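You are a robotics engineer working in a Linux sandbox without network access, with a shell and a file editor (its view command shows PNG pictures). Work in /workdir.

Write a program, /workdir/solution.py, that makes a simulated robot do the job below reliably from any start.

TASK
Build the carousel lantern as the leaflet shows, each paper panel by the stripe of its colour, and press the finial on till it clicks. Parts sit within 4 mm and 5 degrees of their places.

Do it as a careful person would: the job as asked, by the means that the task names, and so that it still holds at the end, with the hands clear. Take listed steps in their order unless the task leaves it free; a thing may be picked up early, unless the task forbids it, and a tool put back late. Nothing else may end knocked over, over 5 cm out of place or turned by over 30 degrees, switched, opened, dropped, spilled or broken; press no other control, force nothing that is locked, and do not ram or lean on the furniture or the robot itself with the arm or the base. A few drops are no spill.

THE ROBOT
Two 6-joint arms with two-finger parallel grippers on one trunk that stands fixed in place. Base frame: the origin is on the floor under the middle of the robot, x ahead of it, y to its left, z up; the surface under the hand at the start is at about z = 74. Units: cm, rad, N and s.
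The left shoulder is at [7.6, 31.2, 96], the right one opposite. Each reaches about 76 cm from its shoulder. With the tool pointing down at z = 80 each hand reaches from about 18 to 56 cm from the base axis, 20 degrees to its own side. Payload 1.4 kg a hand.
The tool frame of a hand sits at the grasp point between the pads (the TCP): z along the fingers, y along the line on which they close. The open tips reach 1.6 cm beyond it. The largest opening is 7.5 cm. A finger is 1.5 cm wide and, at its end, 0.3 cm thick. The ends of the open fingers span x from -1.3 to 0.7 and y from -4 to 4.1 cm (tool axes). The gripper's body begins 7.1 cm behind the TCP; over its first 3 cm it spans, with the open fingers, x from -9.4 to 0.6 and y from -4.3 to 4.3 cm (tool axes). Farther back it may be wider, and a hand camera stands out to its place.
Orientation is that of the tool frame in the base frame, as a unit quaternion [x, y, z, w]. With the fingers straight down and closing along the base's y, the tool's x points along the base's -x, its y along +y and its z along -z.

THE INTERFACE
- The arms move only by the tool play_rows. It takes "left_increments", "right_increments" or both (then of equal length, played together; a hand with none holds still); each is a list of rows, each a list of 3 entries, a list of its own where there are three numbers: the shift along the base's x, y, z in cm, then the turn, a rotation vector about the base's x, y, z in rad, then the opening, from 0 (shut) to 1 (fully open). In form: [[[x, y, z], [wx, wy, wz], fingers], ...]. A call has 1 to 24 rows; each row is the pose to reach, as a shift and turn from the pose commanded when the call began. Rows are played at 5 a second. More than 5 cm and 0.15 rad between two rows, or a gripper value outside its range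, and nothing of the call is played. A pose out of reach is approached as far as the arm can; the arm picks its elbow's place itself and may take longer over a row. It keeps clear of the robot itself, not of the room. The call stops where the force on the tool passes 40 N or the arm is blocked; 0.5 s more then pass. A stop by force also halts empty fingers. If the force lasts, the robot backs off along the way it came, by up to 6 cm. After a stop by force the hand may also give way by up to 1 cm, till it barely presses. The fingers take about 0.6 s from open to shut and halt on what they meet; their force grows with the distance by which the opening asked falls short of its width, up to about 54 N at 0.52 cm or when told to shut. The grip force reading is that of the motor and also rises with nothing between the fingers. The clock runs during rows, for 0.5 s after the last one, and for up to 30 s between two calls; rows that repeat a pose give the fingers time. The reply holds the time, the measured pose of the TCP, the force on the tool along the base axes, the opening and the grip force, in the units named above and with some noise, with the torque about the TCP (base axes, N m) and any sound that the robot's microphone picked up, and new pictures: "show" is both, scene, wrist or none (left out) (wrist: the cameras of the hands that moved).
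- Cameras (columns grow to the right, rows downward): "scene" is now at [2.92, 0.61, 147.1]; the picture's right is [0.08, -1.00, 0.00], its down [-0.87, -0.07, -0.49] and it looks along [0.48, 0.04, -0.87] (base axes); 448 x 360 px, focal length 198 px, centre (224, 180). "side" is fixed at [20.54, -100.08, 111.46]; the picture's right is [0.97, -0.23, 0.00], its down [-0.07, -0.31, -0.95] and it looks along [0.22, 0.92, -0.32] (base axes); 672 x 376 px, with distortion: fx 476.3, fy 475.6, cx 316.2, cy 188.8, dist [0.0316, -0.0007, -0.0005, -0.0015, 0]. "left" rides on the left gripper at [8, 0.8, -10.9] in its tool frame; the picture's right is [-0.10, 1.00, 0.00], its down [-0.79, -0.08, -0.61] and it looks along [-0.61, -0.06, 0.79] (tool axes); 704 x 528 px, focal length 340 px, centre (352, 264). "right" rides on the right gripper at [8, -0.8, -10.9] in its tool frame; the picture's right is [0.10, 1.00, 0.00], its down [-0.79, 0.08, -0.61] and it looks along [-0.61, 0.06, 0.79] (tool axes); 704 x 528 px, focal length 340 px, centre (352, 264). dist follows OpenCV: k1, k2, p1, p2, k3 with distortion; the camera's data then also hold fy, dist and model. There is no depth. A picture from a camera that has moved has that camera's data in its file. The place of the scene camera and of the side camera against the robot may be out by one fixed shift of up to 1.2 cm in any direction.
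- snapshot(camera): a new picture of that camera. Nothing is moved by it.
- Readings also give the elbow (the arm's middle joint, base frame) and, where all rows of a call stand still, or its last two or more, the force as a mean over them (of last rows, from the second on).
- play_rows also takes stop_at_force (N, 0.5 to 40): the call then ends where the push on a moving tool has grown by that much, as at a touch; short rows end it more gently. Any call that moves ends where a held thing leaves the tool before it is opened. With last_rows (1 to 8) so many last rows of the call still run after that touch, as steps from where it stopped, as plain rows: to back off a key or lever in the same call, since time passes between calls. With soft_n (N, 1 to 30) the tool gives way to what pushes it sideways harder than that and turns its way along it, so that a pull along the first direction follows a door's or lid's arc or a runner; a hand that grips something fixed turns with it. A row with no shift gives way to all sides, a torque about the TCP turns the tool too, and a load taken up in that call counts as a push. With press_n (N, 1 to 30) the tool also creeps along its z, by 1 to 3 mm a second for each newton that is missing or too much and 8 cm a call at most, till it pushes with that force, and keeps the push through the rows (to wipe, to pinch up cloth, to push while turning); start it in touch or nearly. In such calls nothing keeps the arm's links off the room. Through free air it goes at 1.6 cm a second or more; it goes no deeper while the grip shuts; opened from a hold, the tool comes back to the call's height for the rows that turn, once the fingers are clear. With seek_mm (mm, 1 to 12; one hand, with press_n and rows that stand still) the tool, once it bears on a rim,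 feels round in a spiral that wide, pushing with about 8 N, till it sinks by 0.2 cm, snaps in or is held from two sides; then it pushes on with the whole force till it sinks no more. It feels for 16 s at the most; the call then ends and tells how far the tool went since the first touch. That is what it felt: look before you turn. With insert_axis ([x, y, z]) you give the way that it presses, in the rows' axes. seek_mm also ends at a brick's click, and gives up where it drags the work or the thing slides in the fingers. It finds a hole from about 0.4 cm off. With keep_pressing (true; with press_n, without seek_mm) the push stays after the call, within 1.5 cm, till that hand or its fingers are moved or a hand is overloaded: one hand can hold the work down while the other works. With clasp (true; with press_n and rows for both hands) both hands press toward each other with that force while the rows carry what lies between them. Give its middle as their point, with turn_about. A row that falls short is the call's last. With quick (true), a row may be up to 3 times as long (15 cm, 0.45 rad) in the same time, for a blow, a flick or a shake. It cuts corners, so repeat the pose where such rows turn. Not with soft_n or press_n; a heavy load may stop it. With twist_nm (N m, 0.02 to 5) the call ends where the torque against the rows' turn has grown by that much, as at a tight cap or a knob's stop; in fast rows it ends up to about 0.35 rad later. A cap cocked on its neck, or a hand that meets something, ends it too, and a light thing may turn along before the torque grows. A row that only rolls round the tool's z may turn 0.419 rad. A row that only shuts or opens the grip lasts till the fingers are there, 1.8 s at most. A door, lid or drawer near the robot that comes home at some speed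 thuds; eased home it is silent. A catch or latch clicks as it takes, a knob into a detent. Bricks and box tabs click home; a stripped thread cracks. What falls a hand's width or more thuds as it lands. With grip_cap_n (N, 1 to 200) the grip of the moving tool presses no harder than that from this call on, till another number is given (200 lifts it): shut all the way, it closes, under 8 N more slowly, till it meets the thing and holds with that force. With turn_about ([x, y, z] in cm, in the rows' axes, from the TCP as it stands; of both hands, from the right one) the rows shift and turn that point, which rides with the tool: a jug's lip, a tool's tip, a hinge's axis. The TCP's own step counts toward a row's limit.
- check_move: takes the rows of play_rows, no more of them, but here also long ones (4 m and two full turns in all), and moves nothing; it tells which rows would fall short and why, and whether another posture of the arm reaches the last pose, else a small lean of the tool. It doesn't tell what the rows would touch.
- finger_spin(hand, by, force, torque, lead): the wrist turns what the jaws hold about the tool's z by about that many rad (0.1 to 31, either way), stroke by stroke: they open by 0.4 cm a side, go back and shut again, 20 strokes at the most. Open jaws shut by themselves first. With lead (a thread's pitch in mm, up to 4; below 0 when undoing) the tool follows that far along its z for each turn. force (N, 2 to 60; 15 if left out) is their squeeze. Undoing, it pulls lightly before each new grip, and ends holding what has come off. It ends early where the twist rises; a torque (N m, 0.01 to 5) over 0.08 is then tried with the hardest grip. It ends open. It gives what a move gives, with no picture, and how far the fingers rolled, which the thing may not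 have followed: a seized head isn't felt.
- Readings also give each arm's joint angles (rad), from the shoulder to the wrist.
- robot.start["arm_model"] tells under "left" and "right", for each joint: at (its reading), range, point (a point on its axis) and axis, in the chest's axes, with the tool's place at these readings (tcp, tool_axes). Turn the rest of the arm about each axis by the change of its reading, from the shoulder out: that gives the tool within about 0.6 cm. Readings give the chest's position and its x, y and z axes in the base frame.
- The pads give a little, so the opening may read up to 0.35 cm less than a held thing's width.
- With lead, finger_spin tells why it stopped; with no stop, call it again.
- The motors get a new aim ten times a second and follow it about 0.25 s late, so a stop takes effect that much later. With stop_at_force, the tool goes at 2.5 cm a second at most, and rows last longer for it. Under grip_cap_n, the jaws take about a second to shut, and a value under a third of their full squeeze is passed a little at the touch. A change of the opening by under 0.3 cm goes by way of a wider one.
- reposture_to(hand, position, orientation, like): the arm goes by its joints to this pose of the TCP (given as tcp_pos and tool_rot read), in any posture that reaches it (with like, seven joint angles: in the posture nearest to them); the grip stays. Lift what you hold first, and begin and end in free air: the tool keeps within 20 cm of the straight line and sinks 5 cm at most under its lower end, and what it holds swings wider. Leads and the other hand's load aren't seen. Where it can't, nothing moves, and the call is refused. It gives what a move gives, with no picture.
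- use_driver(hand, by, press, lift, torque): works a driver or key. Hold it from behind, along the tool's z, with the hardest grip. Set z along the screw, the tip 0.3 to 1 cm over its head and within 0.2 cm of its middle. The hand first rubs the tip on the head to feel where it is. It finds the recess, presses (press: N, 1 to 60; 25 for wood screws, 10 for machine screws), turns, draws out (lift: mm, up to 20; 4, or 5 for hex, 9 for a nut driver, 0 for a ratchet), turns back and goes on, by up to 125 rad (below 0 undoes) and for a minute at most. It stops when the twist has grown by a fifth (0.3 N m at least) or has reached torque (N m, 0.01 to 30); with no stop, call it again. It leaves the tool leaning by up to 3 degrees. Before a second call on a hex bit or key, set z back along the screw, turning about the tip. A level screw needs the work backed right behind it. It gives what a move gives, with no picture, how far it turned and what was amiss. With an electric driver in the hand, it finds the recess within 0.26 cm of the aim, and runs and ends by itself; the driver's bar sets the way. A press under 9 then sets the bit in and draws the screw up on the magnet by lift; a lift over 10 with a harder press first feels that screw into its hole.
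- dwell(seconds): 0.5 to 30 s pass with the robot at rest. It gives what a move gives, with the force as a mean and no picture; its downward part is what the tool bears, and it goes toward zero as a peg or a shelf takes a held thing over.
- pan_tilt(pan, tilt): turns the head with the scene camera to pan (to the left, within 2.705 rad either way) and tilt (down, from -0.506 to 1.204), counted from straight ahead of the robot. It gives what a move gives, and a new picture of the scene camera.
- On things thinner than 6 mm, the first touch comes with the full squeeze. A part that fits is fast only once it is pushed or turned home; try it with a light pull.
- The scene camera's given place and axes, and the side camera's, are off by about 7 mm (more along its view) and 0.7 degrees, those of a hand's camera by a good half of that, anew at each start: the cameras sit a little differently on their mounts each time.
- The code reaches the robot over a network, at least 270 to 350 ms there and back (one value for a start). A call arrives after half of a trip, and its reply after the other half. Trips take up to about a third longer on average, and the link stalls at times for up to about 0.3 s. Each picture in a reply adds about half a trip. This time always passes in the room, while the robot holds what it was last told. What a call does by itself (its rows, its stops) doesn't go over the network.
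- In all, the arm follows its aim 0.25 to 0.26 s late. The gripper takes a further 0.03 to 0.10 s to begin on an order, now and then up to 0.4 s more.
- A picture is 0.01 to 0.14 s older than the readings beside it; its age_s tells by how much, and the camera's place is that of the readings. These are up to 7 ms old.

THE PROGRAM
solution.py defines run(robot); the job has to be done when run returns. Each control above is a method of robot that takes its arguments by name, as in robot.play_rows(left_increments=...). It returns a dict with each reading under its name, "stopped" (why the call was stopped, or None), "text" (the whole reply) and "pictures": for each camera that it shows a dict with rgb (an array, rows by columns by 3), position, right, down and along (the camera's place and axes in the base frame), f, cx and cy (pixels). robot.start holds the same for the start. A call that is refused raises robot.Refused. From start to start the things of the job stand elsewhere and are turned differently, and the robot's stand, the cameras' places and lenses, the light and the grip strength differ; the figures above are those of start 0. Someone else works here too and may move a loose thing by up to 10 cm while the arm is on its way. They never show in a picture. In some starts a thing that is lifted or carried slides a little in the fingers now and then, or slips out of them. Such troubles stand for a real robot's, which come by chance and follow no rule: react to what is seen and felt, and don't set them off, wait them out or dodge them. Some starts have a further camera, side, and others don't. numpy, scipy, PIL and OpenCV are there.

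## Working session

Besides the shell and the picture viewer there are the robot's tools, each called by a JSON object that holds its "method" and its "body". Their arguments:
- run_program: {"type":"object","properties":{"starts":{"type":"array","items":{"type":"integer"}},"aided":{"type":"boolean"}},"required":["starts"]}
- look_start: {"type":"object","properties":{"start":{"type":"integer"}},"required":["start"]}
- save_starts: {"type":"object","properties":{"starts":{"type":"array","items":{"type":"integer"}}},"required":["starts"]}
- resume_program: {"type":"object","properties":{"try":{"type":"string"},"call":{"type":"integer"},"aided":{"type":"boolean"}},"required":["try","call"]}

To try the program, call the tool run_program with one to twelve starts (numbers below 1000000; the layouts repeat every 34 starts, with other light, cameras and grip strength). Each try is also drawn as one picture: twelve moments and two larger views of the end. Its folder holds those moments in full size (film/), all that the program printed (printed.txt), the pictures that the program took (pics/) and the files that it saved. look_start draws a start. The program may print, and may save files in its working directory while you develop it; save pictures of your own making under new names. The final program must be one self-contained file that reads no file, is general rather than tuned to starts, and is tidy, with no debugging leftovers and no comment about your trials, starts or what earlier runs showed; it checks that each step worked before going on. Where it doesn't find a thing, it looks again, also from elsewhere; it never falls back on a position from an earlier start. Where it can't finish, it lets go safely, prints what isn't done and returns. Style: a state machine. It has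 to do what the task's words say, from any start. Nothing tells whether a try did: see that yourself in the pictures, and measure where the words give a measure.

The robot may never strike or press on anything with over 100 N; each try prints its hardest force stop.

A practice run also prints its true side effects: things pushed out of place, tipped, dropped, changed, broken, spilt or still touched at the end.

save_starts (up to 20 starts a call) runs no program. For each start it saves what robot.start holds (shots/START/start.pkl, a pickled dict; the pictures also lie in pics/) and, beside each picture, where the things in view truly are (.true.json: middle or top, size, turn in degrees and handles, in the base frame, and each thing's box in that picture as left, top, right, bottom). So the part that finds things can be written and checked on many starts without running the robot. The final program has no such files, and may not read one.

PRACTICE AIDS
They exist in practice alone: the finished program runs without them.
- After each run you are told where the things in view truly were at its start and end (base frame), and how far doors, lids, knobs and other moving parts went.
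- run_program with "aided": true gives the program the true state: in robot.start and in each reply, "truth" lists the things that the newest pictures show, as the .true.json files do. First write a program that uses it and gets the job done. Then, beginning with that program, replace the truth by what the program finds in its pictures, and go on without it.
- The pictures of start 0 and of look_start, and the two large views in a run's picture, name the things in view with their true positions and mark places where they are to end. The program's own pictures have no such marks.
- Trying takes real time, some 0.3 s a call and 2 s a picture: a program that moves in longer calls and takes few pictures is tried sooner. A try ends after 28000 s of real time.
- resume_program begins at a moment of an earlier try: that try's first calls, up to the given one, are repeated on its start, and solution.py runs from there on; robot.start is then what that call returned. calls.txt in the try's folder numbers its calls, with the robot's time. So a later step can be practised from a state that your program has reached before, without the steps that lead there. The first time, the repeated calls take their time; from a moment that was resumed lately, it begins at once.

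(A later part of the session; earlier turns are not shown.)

```bash
cd /workdir && sed -n 405,475p runs/020_start132/log.txt | cut -c1-260
```

```text
 303 == CHECK spindle cpu 77.68
 303   PIC 73 left call 176
 303     see base 0.85 chi 0 len 2023 sh 0.96 far 0.4 mm[0.1 0.2 0.2] deg[0.0 -0.0 -0.0]
 303     see spindle 0.98 chi 0 len 349 sh 0.71 far 0.7 mm[0.0 0.3 1.0] deg[0.4 -0.1 0.1]
 303   PIC 74 right call 177
 303     see base 0.97 chi 1 len 853 sh 0.64 far 0.7 mm[-0.0 -0.1 -0.1] deg[-0.0 0.0 0.0]
 303     see spindle 1.00 chi 1 len 258 sh 0.84 far 0.7 mm[0.5 -0.0 -0.0] deg[0.0 0.3 -0.0]
 303 >> CHECK spindle True mm[0.3 0.5 0.6] deg[0.0 -0.0 -0.0]
 303 == DRAW_NEAR spindle cpu 78.06
 303   slide base [-2.  0.  0.] inf 0
 303   slide base [2. 0. 0.] inf 0
 303   slide base [ 0.  -2.5  0. ] inf 0
 303   slide base [0.  2.5 0. ] inf 0
 303   slide base [-2.  -2.5  0. ] inf 0
 303   slide base [-2.   2.5  0. ] inf 0
 303   slide base [ 2.  -2.5  0. ] inf 0
 303   slide base [2.  2.5 0. ] inf 0
 303   slide base [-4.  0.  0.] inf 0
 303   slide base [-4.  -2.5  0. ] inf 0
 303   slide base [-4.   2.5  0. ] inf 0
 303   slide base [-6.  0.  0.] 11.07 0
 303   slide base [-6.  -2.5  0. ] 10.35 0
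 303   slide base [-6.   2.5  0. ] 11.39 0
 303   slide base [-8.  0.  0.] 9.70 0
 303   slide base [-8.  -2.5  0. ] 9.84 0
 303   slide base [-8.   2.5  0. ] 10.04 0
 303   slide base [-10.   0.   0.] 7.42 0
 303   path left 3 gap 3.20 from 2.00
 319   path right 2 gap 1.54 from 4.44
 321   PIC 75 right call 183
 321     see base 0.96 chi 0 len 1805 sh 0.86 far 0.7 mm[-0.6 0.9 -0.2] deg[0.0 0.0 0.1]
 321     see tray 1.00 chi 5 len 47 sh 0.02 far 0.6 mm[-0.2 -0.2 0.3] deg[-0.0 -0.0 -0.0]
 324   PIC 76 right call 185
 324     see base 0.85 chi 3 len 2048 sh 0.83 far 1.1 mm[0.1 0.4 -0.4] deg[-0.0 0.1 -0.0]
 324     see spindle 0.87 chi 1 len 334 sh 0.74 far 1.2 mm[0.2 0.3 -0.0] deg[0.1 -0.1 0.0]
 328   PIC 77 right call 187
 328     see base 0.80 chi 0 len 2082 sh 0.71 far 1.4 mm[-0.5 1.2 0.5] deg[0.1 0.0 0.1]
 328     see spindle 0.83 chi 10 len 350 sh 0.55 far 2.0 mm[-0.2 0.2 0.2] deg[-0.1 -0.0 0.0]
 328 set mm[1.1 -0.7 -0.7] deg[0.2 0.1 -0.1]
 330 grip spindle 1.45 54.60
 337   PIC 78 right call 191
 337     MISS base 0.20 chi 0 len 1881 sh 0.68 far 1.1 
 337     guess base [(0.38, 52.0, -4.0)]
 337       try [52.2 -4.  76.8] 0.00 0.66 0.04
 337     FOUND base 0.66 -0.04 True mm[521.2 -35.4 768.0] deg[-0.0 0.0 -10.0]
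 337 dragged base mm[73.6 12.1 -0.1] deg[0.0 0.0 0.0] [6.6 0.8 1.4]
 343   PIC 79 right call 195
 343     see base 0.70 chi 0 len 1823 sh 0.77 far 1.4 mm[1.4 -0.7 0.6] deg[0.0 -0.2 -0.2]
 343 == CHOOSE spindle cpu 86.46
 343 == FIND carousel cpu 86.46
 343 find base [52.2 -3.6 74.5]
 345   path right 2 gap 2.08 from 2.98
 350   PIC 80 right call 199
 350     see base 0.86 chi 0 len 1840 sh 0.96 far 0.6 mm[-0.4 0.6 0.1] deg[0.1 0.0 0.2]
 350     see rack 0.97 chi 1 len 1413 sh 0.32 far 0.7 mm[-0.7 0.1 -0.2] deg[-0.0 0.0 0.0]
 350     see tray 0.87 chi 6 len 520 sh 0.28 far 1.1 mm[0.7 0.3 -0.1] deg[-0.0 -0.0 0.0]
 350     see carousel 0.85 chi 2 len 262 sh 1.00 far 0.7 mm[0.3 0.0 -0.0] deg[0.0 -0.0 -0.0]
 350     see top frame 0.94 chi 2 len 269 sh 0.12 far 0.5 mm[0.1 0.2 0.0] deg[-0.0 0.0 0.0]
 350     see finial 0.88 chi 2 len 161 sh 1.00 far 0.6 mm[0.1 -0.3 0.3] deg[0.0 -0.0 -0.4]
 350 == CHOOSE carousel cpu 87.59
 350 pick carousel 0.83 right
 350 == TAKE carousel cpu 87.77
 353   path right 2 gap 2.88 from 2.07
 355   PIC 81 right call 203
 355     see base 0.81 chi 1 len 1857 sh 0.69 far 1.3 mm[-1.4 1.2 -0.4] deg[-0.0 0.0 0.2]
 355     see tray 0.75 chi 10 len 370 sh 0.21 far 0.9 mm[0.5 0.4 -0.3] deg[0.0 -0.0 0.1]
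 355     see carousel 0.93 chi 16 len 685 sh 1.00 far 1.1 mm[0.0 -0.5 -0.0] deg[0.1 0.0 -0.1]
 355     see top frame 0.92 chi 5 len 392 sh 0.13 far 0.5 mm[0.1 -0.1 0.0] deg[0.0 -0.0 -0.0]
 355     see finial 0.62 chi 0 len 119 sh 0.40 far 0.4 mm[0.0 -0.1 0.0] deg[-0.0 -0.0 0.2]
 358   PIC 82 right call 205
 358     see carousel 0.98 chi 1 len 805 sh 0.98 far 1.3 mm[0.7 -1.5 -0.1] deg[-0.0 -0.0 -0.2]
```

```bash
cd /workdir && cat src/job.py
```

```text
# ---------------------------------------------------------------- the job, as a state machine

State = enum.Enum("State", "SURVEY CHOOSE FIND MAKE_WAY TAKE PASS_ON BRING FIT SEAT CLICK RELEASE CHECK "
                           "DRAW_NEAR TIDY INSPECT RECOVER SET_DOWN GIVE_UP PARK DONE")
PATIENCE = 7.0      # the setbacks allowed for one part
SLACKS = ((0.0, 0.0), (0.05, 2.0), (0.5, 8.0), (1.0, 12.0))      # how far a placing is skimped, and the cost of that
OFFSETS = ((0, 0), (0, 0), (0, 0.15), (0, -0.15), (0.15, 0), (-0.15, 0))      # the aims of the tries at a hole


class Job:
    """Each state is a method that does one step, checks it, and gives the next state."""

    def __init__(self, robot):
        self.rig = Rig(robot)
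        self.kit = Kit(self.rig)
        self.hands = Hands(self.kit)
        self.search = Search(self.hands)
        self.part, self.sought, self.plan = None, None, None
        self.arms, self.goal, self.slack, self.tries = [], None, 0.0, 0
        self.is_surveyed, self.searched = False, set()
        self.setbacks, self.failures = collections.Counter(), 0      # for each part, and in the present hold
        self.trouble = None

    def run(self):
        state = State.SURVEY
        while state is not State.DONE:
            log('==', state.name, self.part and self.part.name, 'cpu', _time.process_time())  #D
            try:
                state = getattr(self, state.name.lower())()
            except Exception as trouble:
                log('TROUBLE', repr(trouble) if isinstance(trouble, Trouble) else _tb.format_exc())  #D
                state = self.after_trouble(state, trouble)
        self.report()

    def after_trouble(self, state, trouble):
        if state in (State.GIVE_UP, State.PARK):
            return State.PARK if state is State.GIVE_UP else State.DONE
        self.trouble = trouble
        self.setbacks[self.part] += 0.4 if isinstance(trouble, Changed) else 1.0
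        self.failures += state in (State.FIT, State.SEAT, State.CLICK) and not isinstance(trouble, Changed)
        return State.RECOVER if self.setbacks[self.part] < PATIENCE else State.GIVE_UP

    def holder(self):
        return next((arm for arm in self.rig.arms if arm.held is not None), None)

    def has_clicked(self):
        return self.part is self.kit.finial and self.rig.has_clicked

    def report(self):
        left = [part.name for part in self.kit.to_do()]
        if left:
            print("Not done: %s (%s)." % (", ".join(left), self.trouble))
        else:
            print("The lantern is built and the finial has clicked.")
        if self.rack_offset() > 4.5:
            print("Not done: the rack is not back in its place.")

    def rack_offset(self):
        """How far the robot has slid the rack from its place."""
        rack = self.kit.rack
        return distance(rack.slid @ rack.pose(), rack.pose()) if rack.is_known() else 0.0

    # ---- getting ready

    def survey(self):
        if not self.search.overview():
            raise Trouble("the base or the rack is not found")
        self.search.calibrate()
        if not self.search.read_rack():
            self.search.find(self.kit.rack)
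            raise Trouble("the rack is not seen clearly")
        self.is_surveyed = True
        return State.CHOOSE

    def choose(self):
        """Picks the next part, the hand for it and the grip."""
        kit = self.kit
        parts = kit.next_parts()
        if not parts:
            return State.TIDY
        if self.part not in parts:
            self.part = parts[0]
        missing = [thing for thing in (kit.base, kit.rack) if thing.is_missed]
        missing += [thing for thing in kit.loose() if isinstance(thing, Part) and thing not in self.searched
                    and (not thing.is_known() or thing.hint or (thing in parts and not thing.is_sure()))]
        missing += [part for part in parts if not part.is_known() or part.hint or part.is_missed]
        if missing:
            self.sought = missing[0]
            return State.FIND
        parts = sorted(parts, key=lambda part: (part is not self.part or not self.setbacks[part], part.pose()[0, 3]))
        for part in parts:
            cost, *plan = Placing(part, part.next_places()).best_pick()
            log('pick', part.name, cost, plan and plan[0].hand)  #D
            if cost < math.inf:
                self.part, self.plan = part, plan
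                return State.TAKE
        self.part = parts[0]
        return State.MAKE_WAY

    def find(self):
        self.searched.add(self.sought)
        if not self.search.find(self.sought) and (self.sought in self.kit.next_parts() or self.sought.is_missed):
            self.setbacks[self.part] += 2.0
            raise Trouble("the %s is not found" % self.sought.name)
        return State.CHOOSE if self.holder() is None else State.RECOVER

    def make_way(self):
        """No hand can do the part as things stand: the rack or the base is slid a little, or the part is laid nearer."""
        kit, part = self.kit, self.part
        if Placing(part, part.next_places()).least_cost() == math.inf:
            carrier, goal = kit.base, best_slide(kit.base, lambda: hardest_placing(kit), 5.0)
        else:
            carrier, goal = kit.rack, best_slide(kit.rack, lambda: Placing(part, part.next_places()).best_pick()[0], 8.0)
        if goal is None:
            starts = [] if part.is_stowed else picks(part)
            if not starts:
                part.is_missed = True
                raise Trouble("no hand can bring the %s to its place" % part.name)
            self.plan = starts[0][1:3]
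            return State.TAKE
        self.setbacks[part] += 0.4
        self.hands.drag(carrier, goal)
        return State.CHOOSE if self.setbacks[part] < PATIENCE else State.GIVE_UP

    def draw_near(self):
        """With the spindle as a handle, draws the base to where all the rest can be placed."""
        goal = best_slide(self.kit.base, lambda: hardest_placing(self.kit), 5.0)
        if goal is not None:
            self.hands.drag(self.kit.base, goal)
        return State.CHOOSE

    # ---- one part

    def take(self):
        arm, hold = self.plan
        self.failures = 0
        self.hands.take(arm, self.part, hold)
        return State.BRING

    def bring(self):
        arm, part = self.holder(), self.part
        placing, hold = Placing(part, part.next_places()), inv(part.local)
        for self.slack, risk in SLACKS:
            cost, goal = placing.direct(arm, hold, self.slack)
            if cost < math.inf:
                break
        way = placing.best_way([(0.0, arm, hold)], (cost + risk + 4.0 * self.failures,))
        log('way', cost, way[0], len(way), 'slack', self.slack)  #D
        if len(way) > 1:
            self.plan = way[3:]
            return State.PASS_ON
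        if cost == math.inf:
            return State.SET_DOWN
        self.arms, self.goal = self.hands.bring(arm, goal, self.slack)
        self.tries, self.rig.has_clicked = 0, False
        return State.FIT

    def pass_on(self):
        self.setbacks[self.part] += 0.3
        self.hands.pass_on(self.holder(), *self.plan)
        self.failures = 0
        return State.BRING if self.setbacks[self.part] < PATIENCE else State.GIVE_UP

    def fit(self):
        """One try at getting the part's tips into their place."""
        arm, part = self.arms[0], self.part
        way = part.ways_in[self.tries % len(part.ways_in)]
        if way == "lean" and self.hands.can_lean(arm, self.goal):
            self.goal = self.hands.lean_in(self.arms, self.goal)
        else:
            offset = np.array([*OFFSETS[self.tries], 0.0])
            self.goal = self.hands.lower_in(self.arms, self.goal, "stir" if way == "lean" else way, offset)
        log('>> FIT', way, part.name, show(inv(self.goal @ pose(part.entry * UP) @ part.mouth) @ part.pose() @ part.mouth), np.array(part.over(self.goal)))  #D
        if part.is_in(self.goal) or self.has_clicked():
            return State.SEAT
        self.tries += 1
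        if self.tries == len(OFFSETS):
            raise Trouble("the %s does not go into its place" % part.name)
        self.hands.lift_out(arm, self.goal, 1.2 - 0.3 * self.slack)
        self.kit.world.loosen(part, SLIDE, arm.tool)
        return State.FIT

    def seat(self):
        """Lowers the part to the bottom of its place, a few centimetres at a time."""
        arm, part = self.arms[0], self.part
        low = part.heights(self.slack)[0]
        height = part.over(self.goal)[1] - low
        aim = height - 3.2 if height > 4.0 else -0.2
        self.hands.carry(arm, [shifted(self.goal, (low + aim) * UP)], 0.5 if height > 4.0 else 0.3)
        self.goal = self.hands.measure(self.arms, self.goal)
        if part is self.kit.finial:
            return State.CLICK
        if aim < 0.0 and part.over(self.goal)[1] > low + 0.25:
            arm.press(part.local, 3.0)
            self.goal = self.hands.measure(self.arms, self.goal)
        aside, now = part.over(self.goal)
        log('>> SEAT', part.name, show(inv(self.goal) @ part.pose()), aside, now, np.array(arm.reply[arm.hand + '_contact_force']))  #D
        if aside > 0.6 or now - low > (height - 1.0 if aim > 0.0 else 0.45):
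            raise Trouble("the %s sticks on its way down" % part.name)
        return State.SEAT if aim > 0.0 else State.RELEASE

    def click(self):
        for force in (4.0, 8.0, 12.0, 17.0):
            if not self.has_clicked():
                self.arms[0].press(self.part.local, force)
        if not self.has_clicked():
            raise Trouble("the finial does not click")
        return State.RELEASE

    def release(self):
        self.hands.let_go(self.arms[0], self.kit.base)
        return State.CHECK

    def check(self):
        """Sees whether the part stays in its place with the hand away."""
        part = self.part
        is_seen = any([self.hands.look(arm, *part.bearers(), part)[part] for arm in self.arms])
        is_seen = self.search.make_sure(part, is_seen)
        log('>> CHECK', part.name, is_seen, show(inv(part.nearest_place(part.pose())) @ part.pose()))  #D
        if not self.has_clicked() and not (is_seen and part.is_right()):
            part.is_missed = not is_seen
            raise Trouble("the %s does not sit right" % part.name)
        self.kit.fix(part)
        return State.DRAW_NEAR if part is self.kit.spindle else State.CHOOSE

    # ---- the end

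    def tidy(self):
        """Slides the rack back, if it was drawn far."""
        rack, self.part = self.kit.rack, None
        if self.rack_offset() < 2.5:
            return State.INSPECT
        if not self.search.find(rack):
            raise Trouble("the rack is not found")
        home = inv(rack.slid) @ rack.pose()
        goals = [home] + [shifted(home, shift) for shift in SLIDES if np.linalg.norm(shift) < self.rack_offset() - 1.0]
        goal = next((T for T in goals if not in_the_way(rack, T) and best_handle(rack, T)[0] < math.inf), None)
        if goal is None:
            return State.INSPECT
        self.setbacks[None] += 1.0
        self.hands.drag(rack, goal)
        return State.TIDY if self.setbacks[None] < PATIENCE else State.INSPECT

    def inspect(self):
        """A last look at the whole lantern, from both sides."""
        kit = self.kit
        parts = [part for part in kit.panels + [kit.frame, kit.finial] if part.is_placed]
        for arm in self.rig.arms:
            wish = liking(-0.8 * SIDE[arm.hand], 60 * DEGREE)
            picture, _ = self.search.view(arm, around(kit.base.pose()[:3, 3] + 10 * UP, 8.0), 34.0, wish, kit.base)
            for part in parts if picture is not None else ():
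                picture.locate(part)
            self.hands.rest(arm)
        for part in parts:
            self.search.make_sure(part, True)
            log('>> END', part.name, show(inv(part.nearest_place(part.pose())) @ part.pose()))  #D
            if not part.is_right(0.0):
                part.is_placed, self.trouble = False, "it has shifted since it was placed"
        return State.PARK

    def recover(self):
        if self.has_clicked():
            self.kit.fix(self.part)
            return State.CHOOSE if self.holder() is None else State.RELEASE
        for arm in self.rig.arms:
            self.hands.come_clear(arm)
        if not self.is_surveyed:
            return State.SURVEY
        if self.holder() is None:
            return State.CHOOSE
        self.sought = next((thing for thing in (self.kit.base, self.kit.rack) if thing.is_missed), None)
        if self.sought is not None:
            return State.FIND
        if self.failures:
            self.search.close_look(self.kit.base, self.kit.base.pose()[:3, 3], liking(None, 50 * DEGREE))
        return State.BRING if self.holder().held is self.part else State.SET_DOWN

    def set_down(self):
        """The part is of no use in this grip: it is laid down, to be taken anew."""
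        self.setbacks[self.part] += 1.0
        self.hands.set_down(self.holder())
        return State.CHOOSE if self.setbacks[self.part] < PATIENCE else State.GIVE_UP

    def give_up(self):
        """Lets go of all, as gently as can be."""
        hands = self.hands
        if self.has_clicked() and self.holder() is not None:
            hands.let_go(self.holder(), self.kit.base)
        steps = (hands.come_clear, hands.set_down, hands.put_down_here, hands.rest, hands.put_down_here)
        for arm, step in itertools.product(self.rig.arms, steps):
            if arm.held is not None or step == hands.come_clear:
                with contextlib.suppress(Trouble):
                    step(arm)
        if self.is_surveyed and self.part is not None and self.part not in (self.kit.spindle, self.kit.frame): log('SKIP', self.part.name); [s.remove(self.part) for s in self.kit.steps if self.part in s and s.__class__ is list]; self.part = None; return State.CHOOSE  #D
        return State.PARK

    def park(self):
        for arm in self.rig.arms:
            self.hands.rest(arm)
        return State.DONE


def run(robot):
    robot = instrument(robot)  #D
    Job(robot).run()
```

```bash
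cd /workdir && cat src/skills.py
```

```text
# ---------------------------------------------------------------- what the hands can do

ON_PART = np.array([0.2, 0.1, 0.15, 0.03, 0.05, 0.04])      # how well the open fingers are set, in the tool's axes
SQUEEZE = (0.06, 0.12, 0.06, 0.02, 0.02, 0.02)              # how a part shifts when the fingers shut on it
SETTLING = (0.08, 0.08, 0.15, 0.015, 0.015, 0.015)          # how a part shifts when it is let go
SWINGING = np.array([0.3, 0.3, 0.003, 1e-4, 1e-4, 0.06])    # how a thing strays when it is dragged by a handle
CLEAR = 0.6             # the height over a rim at which a part is lined up
GLANCE = 9.0            # this far from its goal a hand looks whether all is still as it was
MOVED = 0.8             # a thing that is off by more has been moved
VAGUE = 0.035           # a part whose tips are less sure than this is viewed from another side
LEAN, LEAN_BACK = 0.1, 0.26


class Trouble(Exception):
    """A step did not work out."""


class Changed(Trouble):
    """Things are not as they were when the step was planned."""


class Hands:
    """Moving, looking, taking and putting."""

    def __init__(self, kit):
        self.kit, self.rig, self.world = kit, kit.rig, kit.world

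    # ---- moving

    @staticmethod
    def path(arm, q):
        """A free path to a posture, which the robot does not refuse; None if there is none."""
        for _ in range(4):
            room = Room.now(arm)
            way = (room.route(arm.joints, q, SAFE) or room.route(arm.joints, q, TIGHT)) if room.gap(q) > -0.1 else None
            log('  path', arm.hand, way and len(way), 'gap', room.gap(q), 'from', room.gap(arm.joints))  #D
            path = way and room.paced(way)
            if path is None or arm.may_follow(path):
                return path
        return None

    def follow(self, arm, path, rest=1):
        if not arm.follow(path, rest):
            raise Trouble("the %s arm was stopped on its way" % arm.hand)
        arm.aim_anew()
        self.check_grip(arm)

    def take_view(self, arm, *wishes, **options):
        """Takes the arm's camera to the best view that it can get to; false if there is none."""
        self.spread(arm, OPEN)
        for _ in range(3):
            bars, q = len(arm.barred), best_view(arm, *wishes, **options)
            path = None if q is None else self.path(arm, q)
            if path is not None:
                self.follow(arm, path, 2)
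            if path is not None or len(arm.barred) == bars:
                break
        return path is not None

    def go(self, arm, q, is_wary=False):
        """Takes the arm to a posture by a free way; the other arm makes room if it has to."""
        path = self.path(arm, q)
        if path is None and self.rig.other(arm).held is None:
            self.rest(self.rig.other(arm))
            path = self.path(arm, q)
        if path is None:
            raise Trouble("the %s arm finds no way" % arm.hand)
        goal = arm.tool_at(q)
        far = max([0] + [k + 1 for k, point in enumerate(path) if distance(arm.tool_at(point), goal) > GLANCE])
        if is_wary and far > 2:
            self.follow(arm, path[:far])
            self.keep_watch(arm, *self.kit.loose_near(goal[:3, 3]))
            path = path[far:]
        self.follow(arm, path, 2)

    def rest(self, arm, aside=False):
        """Takes an arm up and out of the way: beside the trunk, or even out of the head's sight."""
        side = SIDE[arm.hand]
        tool = pose((13, 53 * side, 101), down(1.2 * side, 0.2)) if aside else pose((24, 38 * side, 108), down(0.0, 0.5))
        path = self.path(arm, arm.joints_for(tool)) if distance(tool, arm.tool) > 2.0 else None
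        if path is not None:
            self.follow(arm, path)

    def make_room(self, arm, *tools):
        """Sends the other arm away if it is near any of these poses."""
        partner = self.rig.other(arm)
        joints = [q for q in map(arm.joints_for, tools) if q is not None]
        if partner.held is None and any(balls_gap(arm.balls(q), partner.balls()) < 3.0 for q in joints):
            self.rest(partner)

    @staticmethod
    def withdraw(arm, opening=None):
        arm.glide([Room(arm, opening).way_out(arm.tool)], 0.9)

    def spread(self, arm, width):
        """Sets the opening of an empty hand, where there is room for that."""
        if abs(width - arm.grip) > 0.3:
            if width > arm.grip and Room(arm, width).gap(arm.joints) < 0.4:
                self.withdraw(arm, width)
            arm.fingers(width)

    def carry(self, arm, poses, step, free=False):
        """Takes the held part along straight lines through these poses."""
        if not arm.glide([T @ inv(arm.held.local) for T in poses], step, free):
            raise Trouble("the %s cannot be moved on" % arm.held.name)
        self.check_grip(arm)

    def lift_clear(self, arm):
        """Lifts the held part straight up for as long as that gets it farther from what it stood in."""
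        for _ in range(4):
            room = Room.now(arm, partner=NOBODY)
            here, options = room.gap(arm.joints), []
            for rise in (1.5, 2.5, 4.0, 5.5) if here < 0.6 else ():
                path = arm.line([shifted(arm.tool, rise * UP)], 0.5)
                if path and min(map(room.gap, path)) > here - 0.3 and room.gap(path[-1]) > max(here, 0.0) + 0.3:
                    options.append((-min(room.gap(path[-1]), SAFE), path))
            log('  lift_clear', here, [(round(-c, 2), len(p)) for c, p in options])  #D
            if not options or not arm.follow(cheapest(options)[1], free=False):
                break
        self.check_grip(arm)

    # ---- looking

    def look(self, arm, *things):
        """Measures things with the arm's camera; tells for each whether it is there, or None if it is out of sight."""
        picture = self.rig.look(arm)
        found = {thing: self.kit.spot(picture, thing) for thing in things}
        for thing in things:
            thing.misses = 0 if found[thing] else thing.misses + (found[thing] is False)
        return found

    def check_carriers(self, rack_misses=1):
        """The rack and the base are looked for when they have been missed more often than allowed."""
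        for thing, allowed in ((self.kit.rack, rack_misses), (self.kit.base, 4)):
            if thing.misses > allowed:
                thing.misses, thing.is_missed = 0, True
                raise Changed("the %s is not seen where it was" % thing.name)

    def keep_watch(self, arm, *things):
        """The same, while a plan relies on the loose things staying where they are."""
        before = {thing: thing.pose() for thing in things if thing in self.kit.loose()}
        found = self.look(arm, *things)
        for thing, T in before.items():
            if np.abs(thing.all_balls(thing.pose()) - thing.all_balls(T)).max() > MOVED:
                raise Changed("the %s has moved" % thing.name)
        self.check_carriers()
        return found

    def watch(self, arm, points, reach, wish, tools):
        """Sets the free hand's camera on the held part, out of the way of these poses of the hand that holds it."""
        watcher = self.rig.other(arm)
        joints = [q for q in map(arm.joints_for, tools) if q is not None]
        if self.take_view(watcher, points, reach, wish, [arm.held], np.vstack([arm.balls(q) for q in joints + [arm.joints]])):
            return [watcher]
        log('NO WATCH')  #D
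        self.make_room(arm, *tools)
        return []

    def watch_tips(self, arm, goal):
        """The same, to see the part go into its place, across the direction in which that is least sure."""
        part = arm.held
        tool, tips = goal @ inv(part.local), apply(goal, part.tips) + part.entry * UP
        points = np.vstack([around(tip + height * UP, 0.8) for tip in tips for height in (0.2, 2.0)])
        tools = [tool, backed_off(tool, 7.0), shifted(tool, (part.entry + HOVER) * UP)]
        return self.watch(arm, points, 18.0 + np.linalg.norm(tips[0] - tips.mean(0)), across(part.vagueness()[1]), tools)

    def view_flank(self, arm):
        """Measures the held part from the side, which the hand's own camera cannot do."""
        part, ahead = arm.held, arm.tool[:3, 1]
        points = apply(part.pose(), part.balls[::1 + len(part.balls) // 12, :3])
        self.behold([arm] + self.watch(arm, points, 24.0, lambda *way: 7.0 * (1.0 - (ray_of(*way) @ ahead) ** 2), []))

    def behold(self, arms, *things):
        """Measures these things and the part that the first arm holds; its own camera comes last."""
        part = arms[0].held
        try:
            for arm in reversed(arms):
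                part.is_watched = bool(self.keep_watch(arm, *things, part)[part])
        finally:
            part.is_watched = False

    # ---- taking

    def check_grip(self, arm):
        part = arm.held
        if part is not None and arm.opening < 0.5 * part.width:
            arm.held = None
            part.forget()
            raise Trouble("the %s has slipped out of the fingers" % part.name)

    def reach_round(self, arm, part, hold):
        """Sets the open fingers round a part that stands, lies or is held by the other hand."""
        opening, planned = part.width + part.spare, part.pose() @ hold
        things = [part.parent, part] if isinstance(part.parent, Body) else [part]
        is_passed = isinstance(part.parent, Arm)
        before = Room(arm, opening, partner=None if is_passed else NOBODY).way_out(planned)
        self.make_room(arm, planned, before)
        self.spread(arm, opening)
        self.go(arm, arm.joints_for(before), not is_passed)
        found = self.look(arm, *things)
        self.check_carriers()
        if not any(found.values()) or (found[part] is False and not part.is_stowed):
            things[-1 if not part.is_stowed else 0].is_missed = not is_passed
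            raise Trouble("the %s is not seen where it was" % part.name)
        tool = part.pose() @ hold
        if distance(tool, planned) > 1.5 or angle(tool, planned) > 0.15:
            raise Changed("the %s has moved" % part.name)
        if not arm.glide([backed_off(tool, distance(before, planned) - 1.0), tool], 0.8):
            raise Trouble("the hand does not get to the " + part.name)
        self.keep_watch(arm, *things)
        arm.settle(HERE, part.pose() @ hold, ON_PART, tries=6)
        log('set', show(inv(part.pose() @ hold) @ arm.tool))  #D
        if not arm.is_at(HERE, part.pose() @ hold, 3.2 * ON_PART):
            raise Trouble("the fingers do not get round the " + part.name)

    def grip(self, arm, part, hold):
        part.bad_holds.append(part.pose() @ hold)
        try:
            self.reach_round(arm, part, hold)
        except Changed:
            part.bad_holds.pop()
            raise
        arm.fingers(0.0, part.force)
        log('grip', part.name, arm.opening, arm.reply[arm.hand + '_grasp_force'])  #D
        if not max(0.5 * part.width, part.width - 0.45) < arm.opening < part.width + 0.3:
            raise Trouble("the fingers have missed the " + part.name)
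        part.bad_holds.pop()

    def take(self, arm, part, hold):
        """Grips a part and lifts it free, or takes it over from the other hand."""
        self.grip(arm, part, hold)
        giver, lift = self.rig.other(arm), part.rise()
        is_passed = giver.held is part
        if is_passed:
            giver.fingers(part.width + part.spare)
            giver.held = None
        else:
            part.home = part.pose()
        self.world.attach(part, arm)
        arm.held, part.is_stowed = part, False
        self.world.loosen(part, SQUEEZE, arm.tool)
        self.look(arm, part)
        if is_passed:
            self.withdraw(giver)
        else:
            self.carry(arm, [shifted(part.pose(), lift * UP)], 0.5)
            self.lift_clear(arm)
        self.world.loosen(part, SLIDE, arm.tool)
        self.world.loosen(part, SQUEEZE, arm.tool)
        part.come_square(arm)
        self.look(arm, part)
        log('held', show(inv(hold) @ inv(part.local)))  #D

    def pass_on(self, giver, new_hold, meeting):
        part = giver.held
        self.make_room(giver, meeting @ inv(part.local))
        self.go(giver, giver.joints_for(meeting @ inv(part.local)))
        self.world.loosen(part, SLIDE, giver.tool)
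        self.view_flank(giver)
        self.take(self.rig.other(giver), part, new_hold)

    def drag(self, carrier, goal):
        """Slides the rack or the base over the table, by something that sits in it; small parts are laid aside first."""
        for part in in_the_way(carrier, goal):
            _, arm, hold, _ = picks(part)[0]
            self.take(arm, part, hold)
            self.set_down(arm, carrier.all_balls(goal))
        cost, *way = best_handle(carrier, goal)
        if cost == math.inf:
            raise Trouble("there is nothing to slide the %s by" % carrier.name)
        arm, handle, hold = way
        self.make_room(arm, goal @ handle.local @ hold)
        self.grip(arm, handle, hold)
        aim = shifted(goal @ inv(carrier.pose()) @ arm.tool, -0.3 * UP)
        for _ in range(3):
            start, tool = carrier.pose(), arm.tool
            has_gone = arm.glide([aim], 0.4, free=False)
            pivot = pose([*arm.tool[:2, 3], tool[2, 3]], rot_z(yaw_of(arm.tool @ inv(tool))))
            carrier.local = pivot @ pose(-tool[:3, 3]) @ start
            self.world.loosen(carrier, SWINGING, pivot)
            self.look(arm, carrier)
            carrier.slid = carrier.pose() @ inv(start) @ carrier.slid
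            aim = shifted(aim, (goal - carrier.pose())[:3, 3])
            log('dragged', carrier.name, show(inv(goal) @ carrier.pose()), np.array(arm.reply[arm.hand + '_contact_force']))  #D
            if not has_gone or distance(carrier.pose(), goal) < 0.6 or distance(aim, arm.tool) > 5.0:
                break
        arm.relax()
        arm.fingers(handle.width + handle.spare)
        self.withdraw(arm)
        self.world.loosen(carrier, 0.6 * SWINGING, pivot)
        self.look(arm, carrier)
        self.world.loosen(carrier, 0.6 * SWINGING, pivot)
        carrier.is_missed = True

    # ---- putting

    def measure(self, arms, goal):
        """Looks at the held part and its place; gives the place as it is now known."""
        part = arms[0].held
        self.behold(arms, *part.bearers())
        self.check_grip(arms[0])
        return part.nearest_place(goal)

    def bring(self, arm, goal, slack):
        """Brings the held part over its place; gives the arms that see it, and the place."""
        part, hold = arm.held, inv(arm.held.local)
        low, high = (shifted(goal, height * UP) @ hold for height in part.heights(slack))
        self.make_room(arm, low, high)
        self.go(arm, arm.joints_for(high), True)
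        self.world.loosen(part, SLIDE, arm.tool)
        goal = self.measure([arm], goal)
        arms = [arm] + self.watch_tips(arm, goal)
        goal = self.measure(arms, goal)
        if distance(hold, inv(part.local)) > 0.6 or angle(hold, inv(part.local)) > 0.08:
            raise Changed("the %s has slid in the fingers" % part.name)
        return arms, goal

    def line_up(self, arms, goal, lead):
        """Sets the part's mouth on the arc that leads down to the rim of its place."""
        arm, part = arms[0], arms[0].held
        above = pose(part.entry * UP) @ lead
        self.carry(arm, [shifted(goal @ above, -CLEAR * arm.fall(part.local @ part.mouth))], 0.5, True)
        for k in range(3):
            goal = self.measure(arms, goal)
            log('  vague', 10 * part.vagueness()[0])  #D
            if k == 0 and part.vagueness()[0] > VAGUE:
                arms[1:] = self.watch_tips(arm, goal)
                goal = self.measure(arms, goal)
                log('  vague again', 10 * part.vagueness()[0])  #D
            target = part.local @ part.mouth, goal @ above @ part.mouth, part.aim, CLEAR
            log('  lined', 10 * (arm.miss(*target)[0] * part.aim)[:3], np.degrees((arm.miss(*target)[0] * part.aim)[3:]))  #D
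            if arm.is_at(*target):
                break
            arm.settle(*target)
        return goal

    def lower_in(self, arms, goal, way, offset):
        """Lowers the part on to its place's rim and on, straight or with a small search; the soft arm gives way."""
        arm, part = arms[0], arms[0].held
        goal = self.line_up(arms, goal, pose(offset))
        point, side = part.local @ part.mouth, goal[:3, 0]
        touch = arm.fall(point) * ((part.pose() @ part.mouth)[2, 3] - (goal @ part.mouth)[2, 3] - part.entry + 0.3)
        if way == "stir":
            spiral = [(0.1 + 0.02 * k) * rot_z(2.4 * k) @ side - (0.1 + 0.05 * k) * UP for k in range(10)]
            arm.feel(point, [touch, touch, *(touch + spiral), touch - UP], 0.6)
        elif way == "rock":
            swings = [0.25 * (-1) ** k * side - 0.17 * (k + 1) * UP for k in range(3)]
            arm.feel(point, [touch, touch, *(touch + swings), touch - 0.8 * UP], 0.25)
        else:
            arm.feel(point, [touch, touch - 0.6 * UP])
        return self.measure(arms, goal)

    def lean_in(self, arms, goal):
        """Dips one corner of a square tenon into its hole, then draws it into the hole's corner."""
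        arm, part = arms[0], arms[0].held
        toward = unit(np.sign(goal[:3, :3].T @ (shoulder(arm.hand) - goal[:3, 3])) * [1.0, 1.0, 0.0])
        corner = part.mouth @ pose(0.85 * toward)

        def leaning(lean, back):
            return pose(-back * toward) @ corner @ pose(turn=rot(lean * np.cross(UP, toward))) @ inv(corner)

        goal = self.line_up(arms, goal, leaning(LEAN, LEAN_BACK))
        steps = ((0.5, LEAN, LEAN_BACK), (0.6, LEAN, -0.2), (1.1, 0.5 * LEAN, -0.1))
        self.carry(arm, [goal @ pose((part.entry - depth) * UP) @ leaning(*how) for depth, *how in steps], 0.15)
        return self.measure(arms, goal)

    def can_lean(self, arm, goal):
        """Whether the arm has room to lean the held part a little toward itself."""
        part = arm.held
        axis = np.cross(UP, unit((shoulder(arm.hand) - goal[:3, 3]) * [1.0, 1.0, 0.0]))
        tool = pose(goal[:3, 3] + part.entry * UP, rot(LEAN * axis) @ goal[:3, :3]) @ inv(part.local)
        return effort(Room(arm), tool, shifted(tool, -UP), shifted(tool, UP)) < math.inf

    def lift_out(self, arm, goal, clearance):
        """Lifts the held part straight up until its tips are this far over the rim."""
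        part = arm.held
        lowest = (apply(part.pose(), part.tips) - apply(goal, part.tips))[:, 2].min()
        if lowest < part.entry + clearance - 0.3:
            rises = (part.entry + share * clearance - lowest for share in (1.0, 0.6, 0.3))
            goals = [shifted(part.pose(), rise * UP) for rise in rises]
            self.carry(arm, [next((T for T in goals if arm.line([T @ inv(part.local)], 0.4)), goals[0])], 0.4)

    def let_go(self, arm, parent):
        part = arm.held
        arm.relax()
        arm.fingers(part.width + part.spare / 2)
        self.world.attach(part, parent)
        arm.held, part.is_missed = None, parent is None
        self.world.loosen(part, SETTLING)
        self.withdraw(arm)

    def set_down(self, arm, shunned=NOBODY):
        """Lays the held part down, away from these balls, so that it can be taken again."""
        part, goal = arm.held, resting_place(arm, shunned)
        if goal is None:
            if not part.may_lie:
                raise Trouble("the %s cannot be put back" % part.name)
            self.put_down_here(arm)
            return
        hold, above = inv(part.local), shifted(goal, part.lift * UP)
        self.make_room(arm, goal @ hold, above @ hold)
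        self.go(arm, arm.joints_for(above @ hold), True)
        self.keep_watch(arm, *self.kit.loose_near(goal[:3, 3]), part)
        self.check_carriers(0)
        arm.settle(part.local, above, part.aim)
        self.carry(arm, [goal], 0.4)
        self.let_go(arm, None if part.may_lie else self.kit.rack)
        part.is_stowed = not part.may_lie

    def put_down_here(self, arm):
        """Lowers the held part straight on to whatever is under it; it is never let go from a height."""
        room, part = Room.now(arm), arm.held
        free = itertools.takewhile(lambda T: room.gap_at(T) > -0.1, (shifted(arm.tool, -0.5 * k * UP) for k in range(80)))
        goal = [arm.tool, *free][-1] @ part.local
        if moved_balls(goal, part.balls)[:, 2].min() > TABLE_Z + 4.0:
            raise Trouble("there is no room to lay the %s down" % part.name)
        self.carry(arm, [goal], 0.6)
        self.let_go(arm, None)

    def come_clear(self, arm):
        """Gets a hand out of whatever it was doing."""
        part = arm.held
        if part is not None:
            self.check_grip(arm)
            for goal in part.places():
                if np.hypot(*(part.pose() - goal)[:2, 3]) < 3.0 and tilt_of(part.pose()) < 0.4:
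                    self.lift_out(arm, goal, HOVER)
            self.lift_clear(arm)
        elif arm.grip == 0.0:
            arm.relax()
            arm.fingers(arm.opening + 2.0)
            self.withdraw(arm)
        elif Room(arm).gap(arm.joints) < SAFE - 0.3:
            self.withdraw(arm)


# ---------------------------------------------------------------- looking for things

HEAD_POSES = ((0.0, 1.05), (0.4, 0.95), (-0.4, 0.95))
BASE_VIEWS = ((34, -45, 40), (27, -85, 45), (27, -10, 35))      # distance, azimuth of the left camera, slant


class Search:
    """The looking round with the head and with the hands' cameras."""

    def __init__(self, hands):
        self.hands, self.kit, self.rig = hands, hands.kit, hands.rig

    def from_above(self, pan, tilt):
        for arm in self.rig.arms:
            self.hands.rest(arm, aside=True)
        self.rig.call("pan_tilt", pan=pan, tilt=tilt)
        return self.rig.look_from_above()

    def view(self, arm, points, reach, wish, thing):
        """Takes a picture of some points from well above the table, and measures the thing and all that is loose."""
        if not self.hands.take_view(arm, points, reach, wish, [thing], lowest=TABLE_Z + 10):
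            return None, None
        picture = self.rig.look(arm)
        loose = self.kit.loose()
        found = {other: self.kit.spot(picture, other) for other in loose + [thing] * (thing not in loose)}
        return picture, found[thing]

    def close_look(self, thing, point, wish):
        """The same, by whichever hand is nearer."""
        size = float(np.clip(np.abs(thing.balls[:, :2]).max(), 1.8, 9.0))
        for arm in sorted(self.rig.arms, key=lambda arm: -SIDE[arm.hand] * point[1]):
            if arm.held is None:
                self.hands.make_room(arm, pose(point + 12 * UP, down(0.0, 0.5)))
                picture, found = self.view(arm, around(point, size), 20.0 + 1.3 * size, wish, thing)
                if picture is not None:
                    return picture, found
        return None, None

    def make_sure(self, part, is_seen):
        """Views a placed part from more sides while it is not seen or seems to be off; tells whether it was seen."""
        outward = part.middle() - self.kit.base.pose()[:3, 3]
        facing = math.atan2(-outward[1], -outward[0]) if np.hypot(*outward[:2]) > 5.0 else 0.0
        for turn in (-0.7, 0.7):
            if not (is_seen and part.is_right()):
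                self.kit.world.loosen(part, 2 * UNNOTICED)
                is_seen |= bool(self.close_look(part, part.middle(), liking(facing + turn, 45 * DEGREE, 0.5))[1])
        return is_seen

    def overview(self):
        """Finds the big things with the head; true once the base and the rack are known."""
        kit = self.kit
        for pan, tilt in HEAD_POSES:
            picture = self.from_above(pan, tilt)
            for thing in (kit.base, kit.rack, kit.leaflet, kit.table, kit.tray, kit.frame):
                if not thing.is_known():
                    kit.discover(picture, thing)
            if all(thing.is_known() for thing in (kit.base, kit.rack, kit.table)):
                break
        return all(thing.is_known() or self.find(thing) for thing in (kit.base, kit.rack))

    def calibrate(self):
        """Each hand sees the base from three sides, which tells how far off its arm and its camera are."""
        base = self.kit.base
        for arm in self.rig.arms:
            for reach, azimuth, slant in BASE_VIEWS:
                wish = liking(azimuth * SIDE[arm.hand] * DEGREE, slant * DEGREE)
                self.view(arm, around(base.pose()[:3, 3], 8.0), reach, wish, base)
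            self.hands.rest(arm)

    def read_rack(self):
        """Measures the rack and tells the panels in it apart."""
        rack = self.kit.rack
        for azimuth in (-0.3, 0.4, -0.9):
            picture, found = self.close_look(rack, rack.pose()[:3, 3] + 3 * UP, liking(azimuth, 40 * DEGREE))
            if found:
                self.kit.sort_panels(picture)
                return True
        return False

    def leads(self, thing, chances):
        """Where to look for a thing: where it was, where the head sees colours like its own, and where it may hide."""
        rumours = [np.array(place) for _, *place in sorted(thing.rumours)[:2]]
        if thing.is_known() or thing.last_seen is not None:
            yield thing.middle() if thing.is_known() else thing.last_seen
        yield from filter(chances.is_open, rumours)
        picture = self.from_above(*HEAD_POSES[0])
        chances.rule_out(picture, 0.15)
        if self.kit.discover(picture, thing):
            yield thing.middle()
        for k, T in itertools.zip_longest(range(14), self.kit.guesses(picture, thing)[:4]):
            if T is not None and chances.is_open(thing.middle(T)):
                yield thing.middle(T)
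            yield from [chances.best_spot()] * (k > 0)

    def bear_out(self, thing):
        """Views a thing from other sides until its pose is sure; false if it is not borne out."""
        rays = [] if thing.hint is None else [thing.hint[1]]
        for slant in (30, 50, 35, 45, 25, 40):
            if not thing.is_sure():
                picture, found = self.close_look(thing, thing.middle(), unlike(rays, slant * DEGREE))
                if found is False:
                    return False
                rays += [] if picture is None else [unit(thing.middle() - picture.camera.pose()[:3, 3])]
        return thing.hint is None

    def find(self, thing):
        """Follows the leads until the thing is found; after a search in vain, the next one asks for less proof."""
        chances = Chances(self.kit, thing)
        for point in self.leads(thing, chances):
            log('find', thing.name, np.array(point))  #D
            picture, found = self.close_look(thing, point, unlike([]))
            if found and self.bear_out(thing):
                thing.misses, thing.is_missed = 0, False
                return True
            if (found is not None or thing.hint) and thing.is_known() and isinstance(thing, Part):
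                thing.forget()
            chances.note_try(point)
            if picture is not None:
                chances.rule_out(picture, 0.1 ** picture.overlooks(chances.points))
        thing.proof = max(thing.proof - 0.06, FAIR_FIT)
        return False


class Chances:
    """How likely a thing that is not found is to be at each free spot of the table."""

    def __init__(self, kit, thing):
        self.thing, self.points = thing, kit.free_spots(thing, 3.0)
        middle, radius = (kit.usual_place(thing), 34.0) if thing.last_seen is None else (thing.last_seen, 14.0)
        reach = cdist(self.points, [shoulder(hand) for hand in HANDS]).min(1)
        self.weights = 1.0 / (1.0 + (cdist(self.points, [middle])[:, 0] / radius) ** 6 + (reach / 74.0) ** 40)
        self.tried = []

    def rule_out(self, picture, factors):
        corners = np.vstack([around(point, 1.2) for point in self.points])
        seen = picture.frames(corners) & ~picture.hidden(corners, self.thing)
        self.weights *= np.where(seen.reshape(-1, 5).mean(1) > 0.7, factors, 1.0)

    def note_try(self, point):
        self.tried.append(point)
        self.weights[np.linalg.norm(self.points - point, axis=1) < 5.0] *= 0.3

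    def is_open(self, point):
        return all(np.linalg.norm(point - other) > 4.0 for other in self.tried)

    def best_spot(self):
        return self.points[(self.weights ** 0.5 * (np.exp(-np.square(cdist(self.points, self.points) / 9.0)) @ self.weights)).argmax()]
```

```bash
cd /workdir && cat sh.py | head -50; ls runs/020_start132 | head -30; ls runs/020_start132/pics | sed -n 70,90p; sed -n 183,200p runs/020_start132/calls.txt | cut -c1-300
```

```text
# python sh.py run names(comma) n n n ... -> /tmp/o.png
exec(open('off.py').read())
log=lambda *a:None
run=sys.argv[1];names=[n for n in sys.argv[2].split(',') if n];ims=[shot(run,int(n),names,sc=float(os.environ.get('SC',.85))) for n in sys.argv[3:]]
h=max(i.shape[0] for i in ims);w=max(i.shape[1] for i in ims);ims=[np.pad(i,((0,h-i.shape[0]),(0,w-i.shape[1]),(0,0))) for i in ims]
c=int(os.environ.get('C',2))
while len(ims)%c: ims.append(0*ims[0])
cv2.imwrite('/tmp/o.png',np.vstack([np.hstack(ims[k:k+c]) for k in range(0,len(ims),c)]))
calls.txt
film
film.png
log.txt
p001.pkl
p002.pkl
p003.pkl
p004.pkl
p005.pkl
p006.pkl
p007.pkl
p008.pkl
p009.pkl
p010.pkl
p011.pkl
p012.pkl
p013.pkl
p014.pkl
p015.pkl
p016.pkl
p017.pkl
p018.pkl
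p019.pkl
p020.pkl
p021.pkl
p022.pkl
p023.pkl
p024.pkl
p025.pkl
p026.pkl
1009_left.png
100_left.json
100_left.png
1011_right.json
1011_right.png
1012_left.json
1012_left.png
1014_right.json
1014_right.png
1015_left.json
1015_left.png
1017_right.json
1017_right.png
1018_left.json
1018_left.png
101_right.json
101_right.png
1020_right.json
1020_right.png
1021_left.json
1021_left.png
183 321.6 s snapshot
184 324.5 s play_rows
185 324.8 s snapshot
186 327.9 s play_rows
187 328.3 s snapshot
188 330.4 s play_rows
189 336.0 s play_rows
190 337.4 s play_rows
191 337.7 s snapshot
192 339.9 s play_rows
193 341.3 s play_rows
194 343.3 s play_rows
195 343.6 s snapshot
196 345.4 s play_rows
197 346.4 s check_move
198 350.5 s play_rows
199 350.8 s snapshot
200 352.8 s play_rows
```

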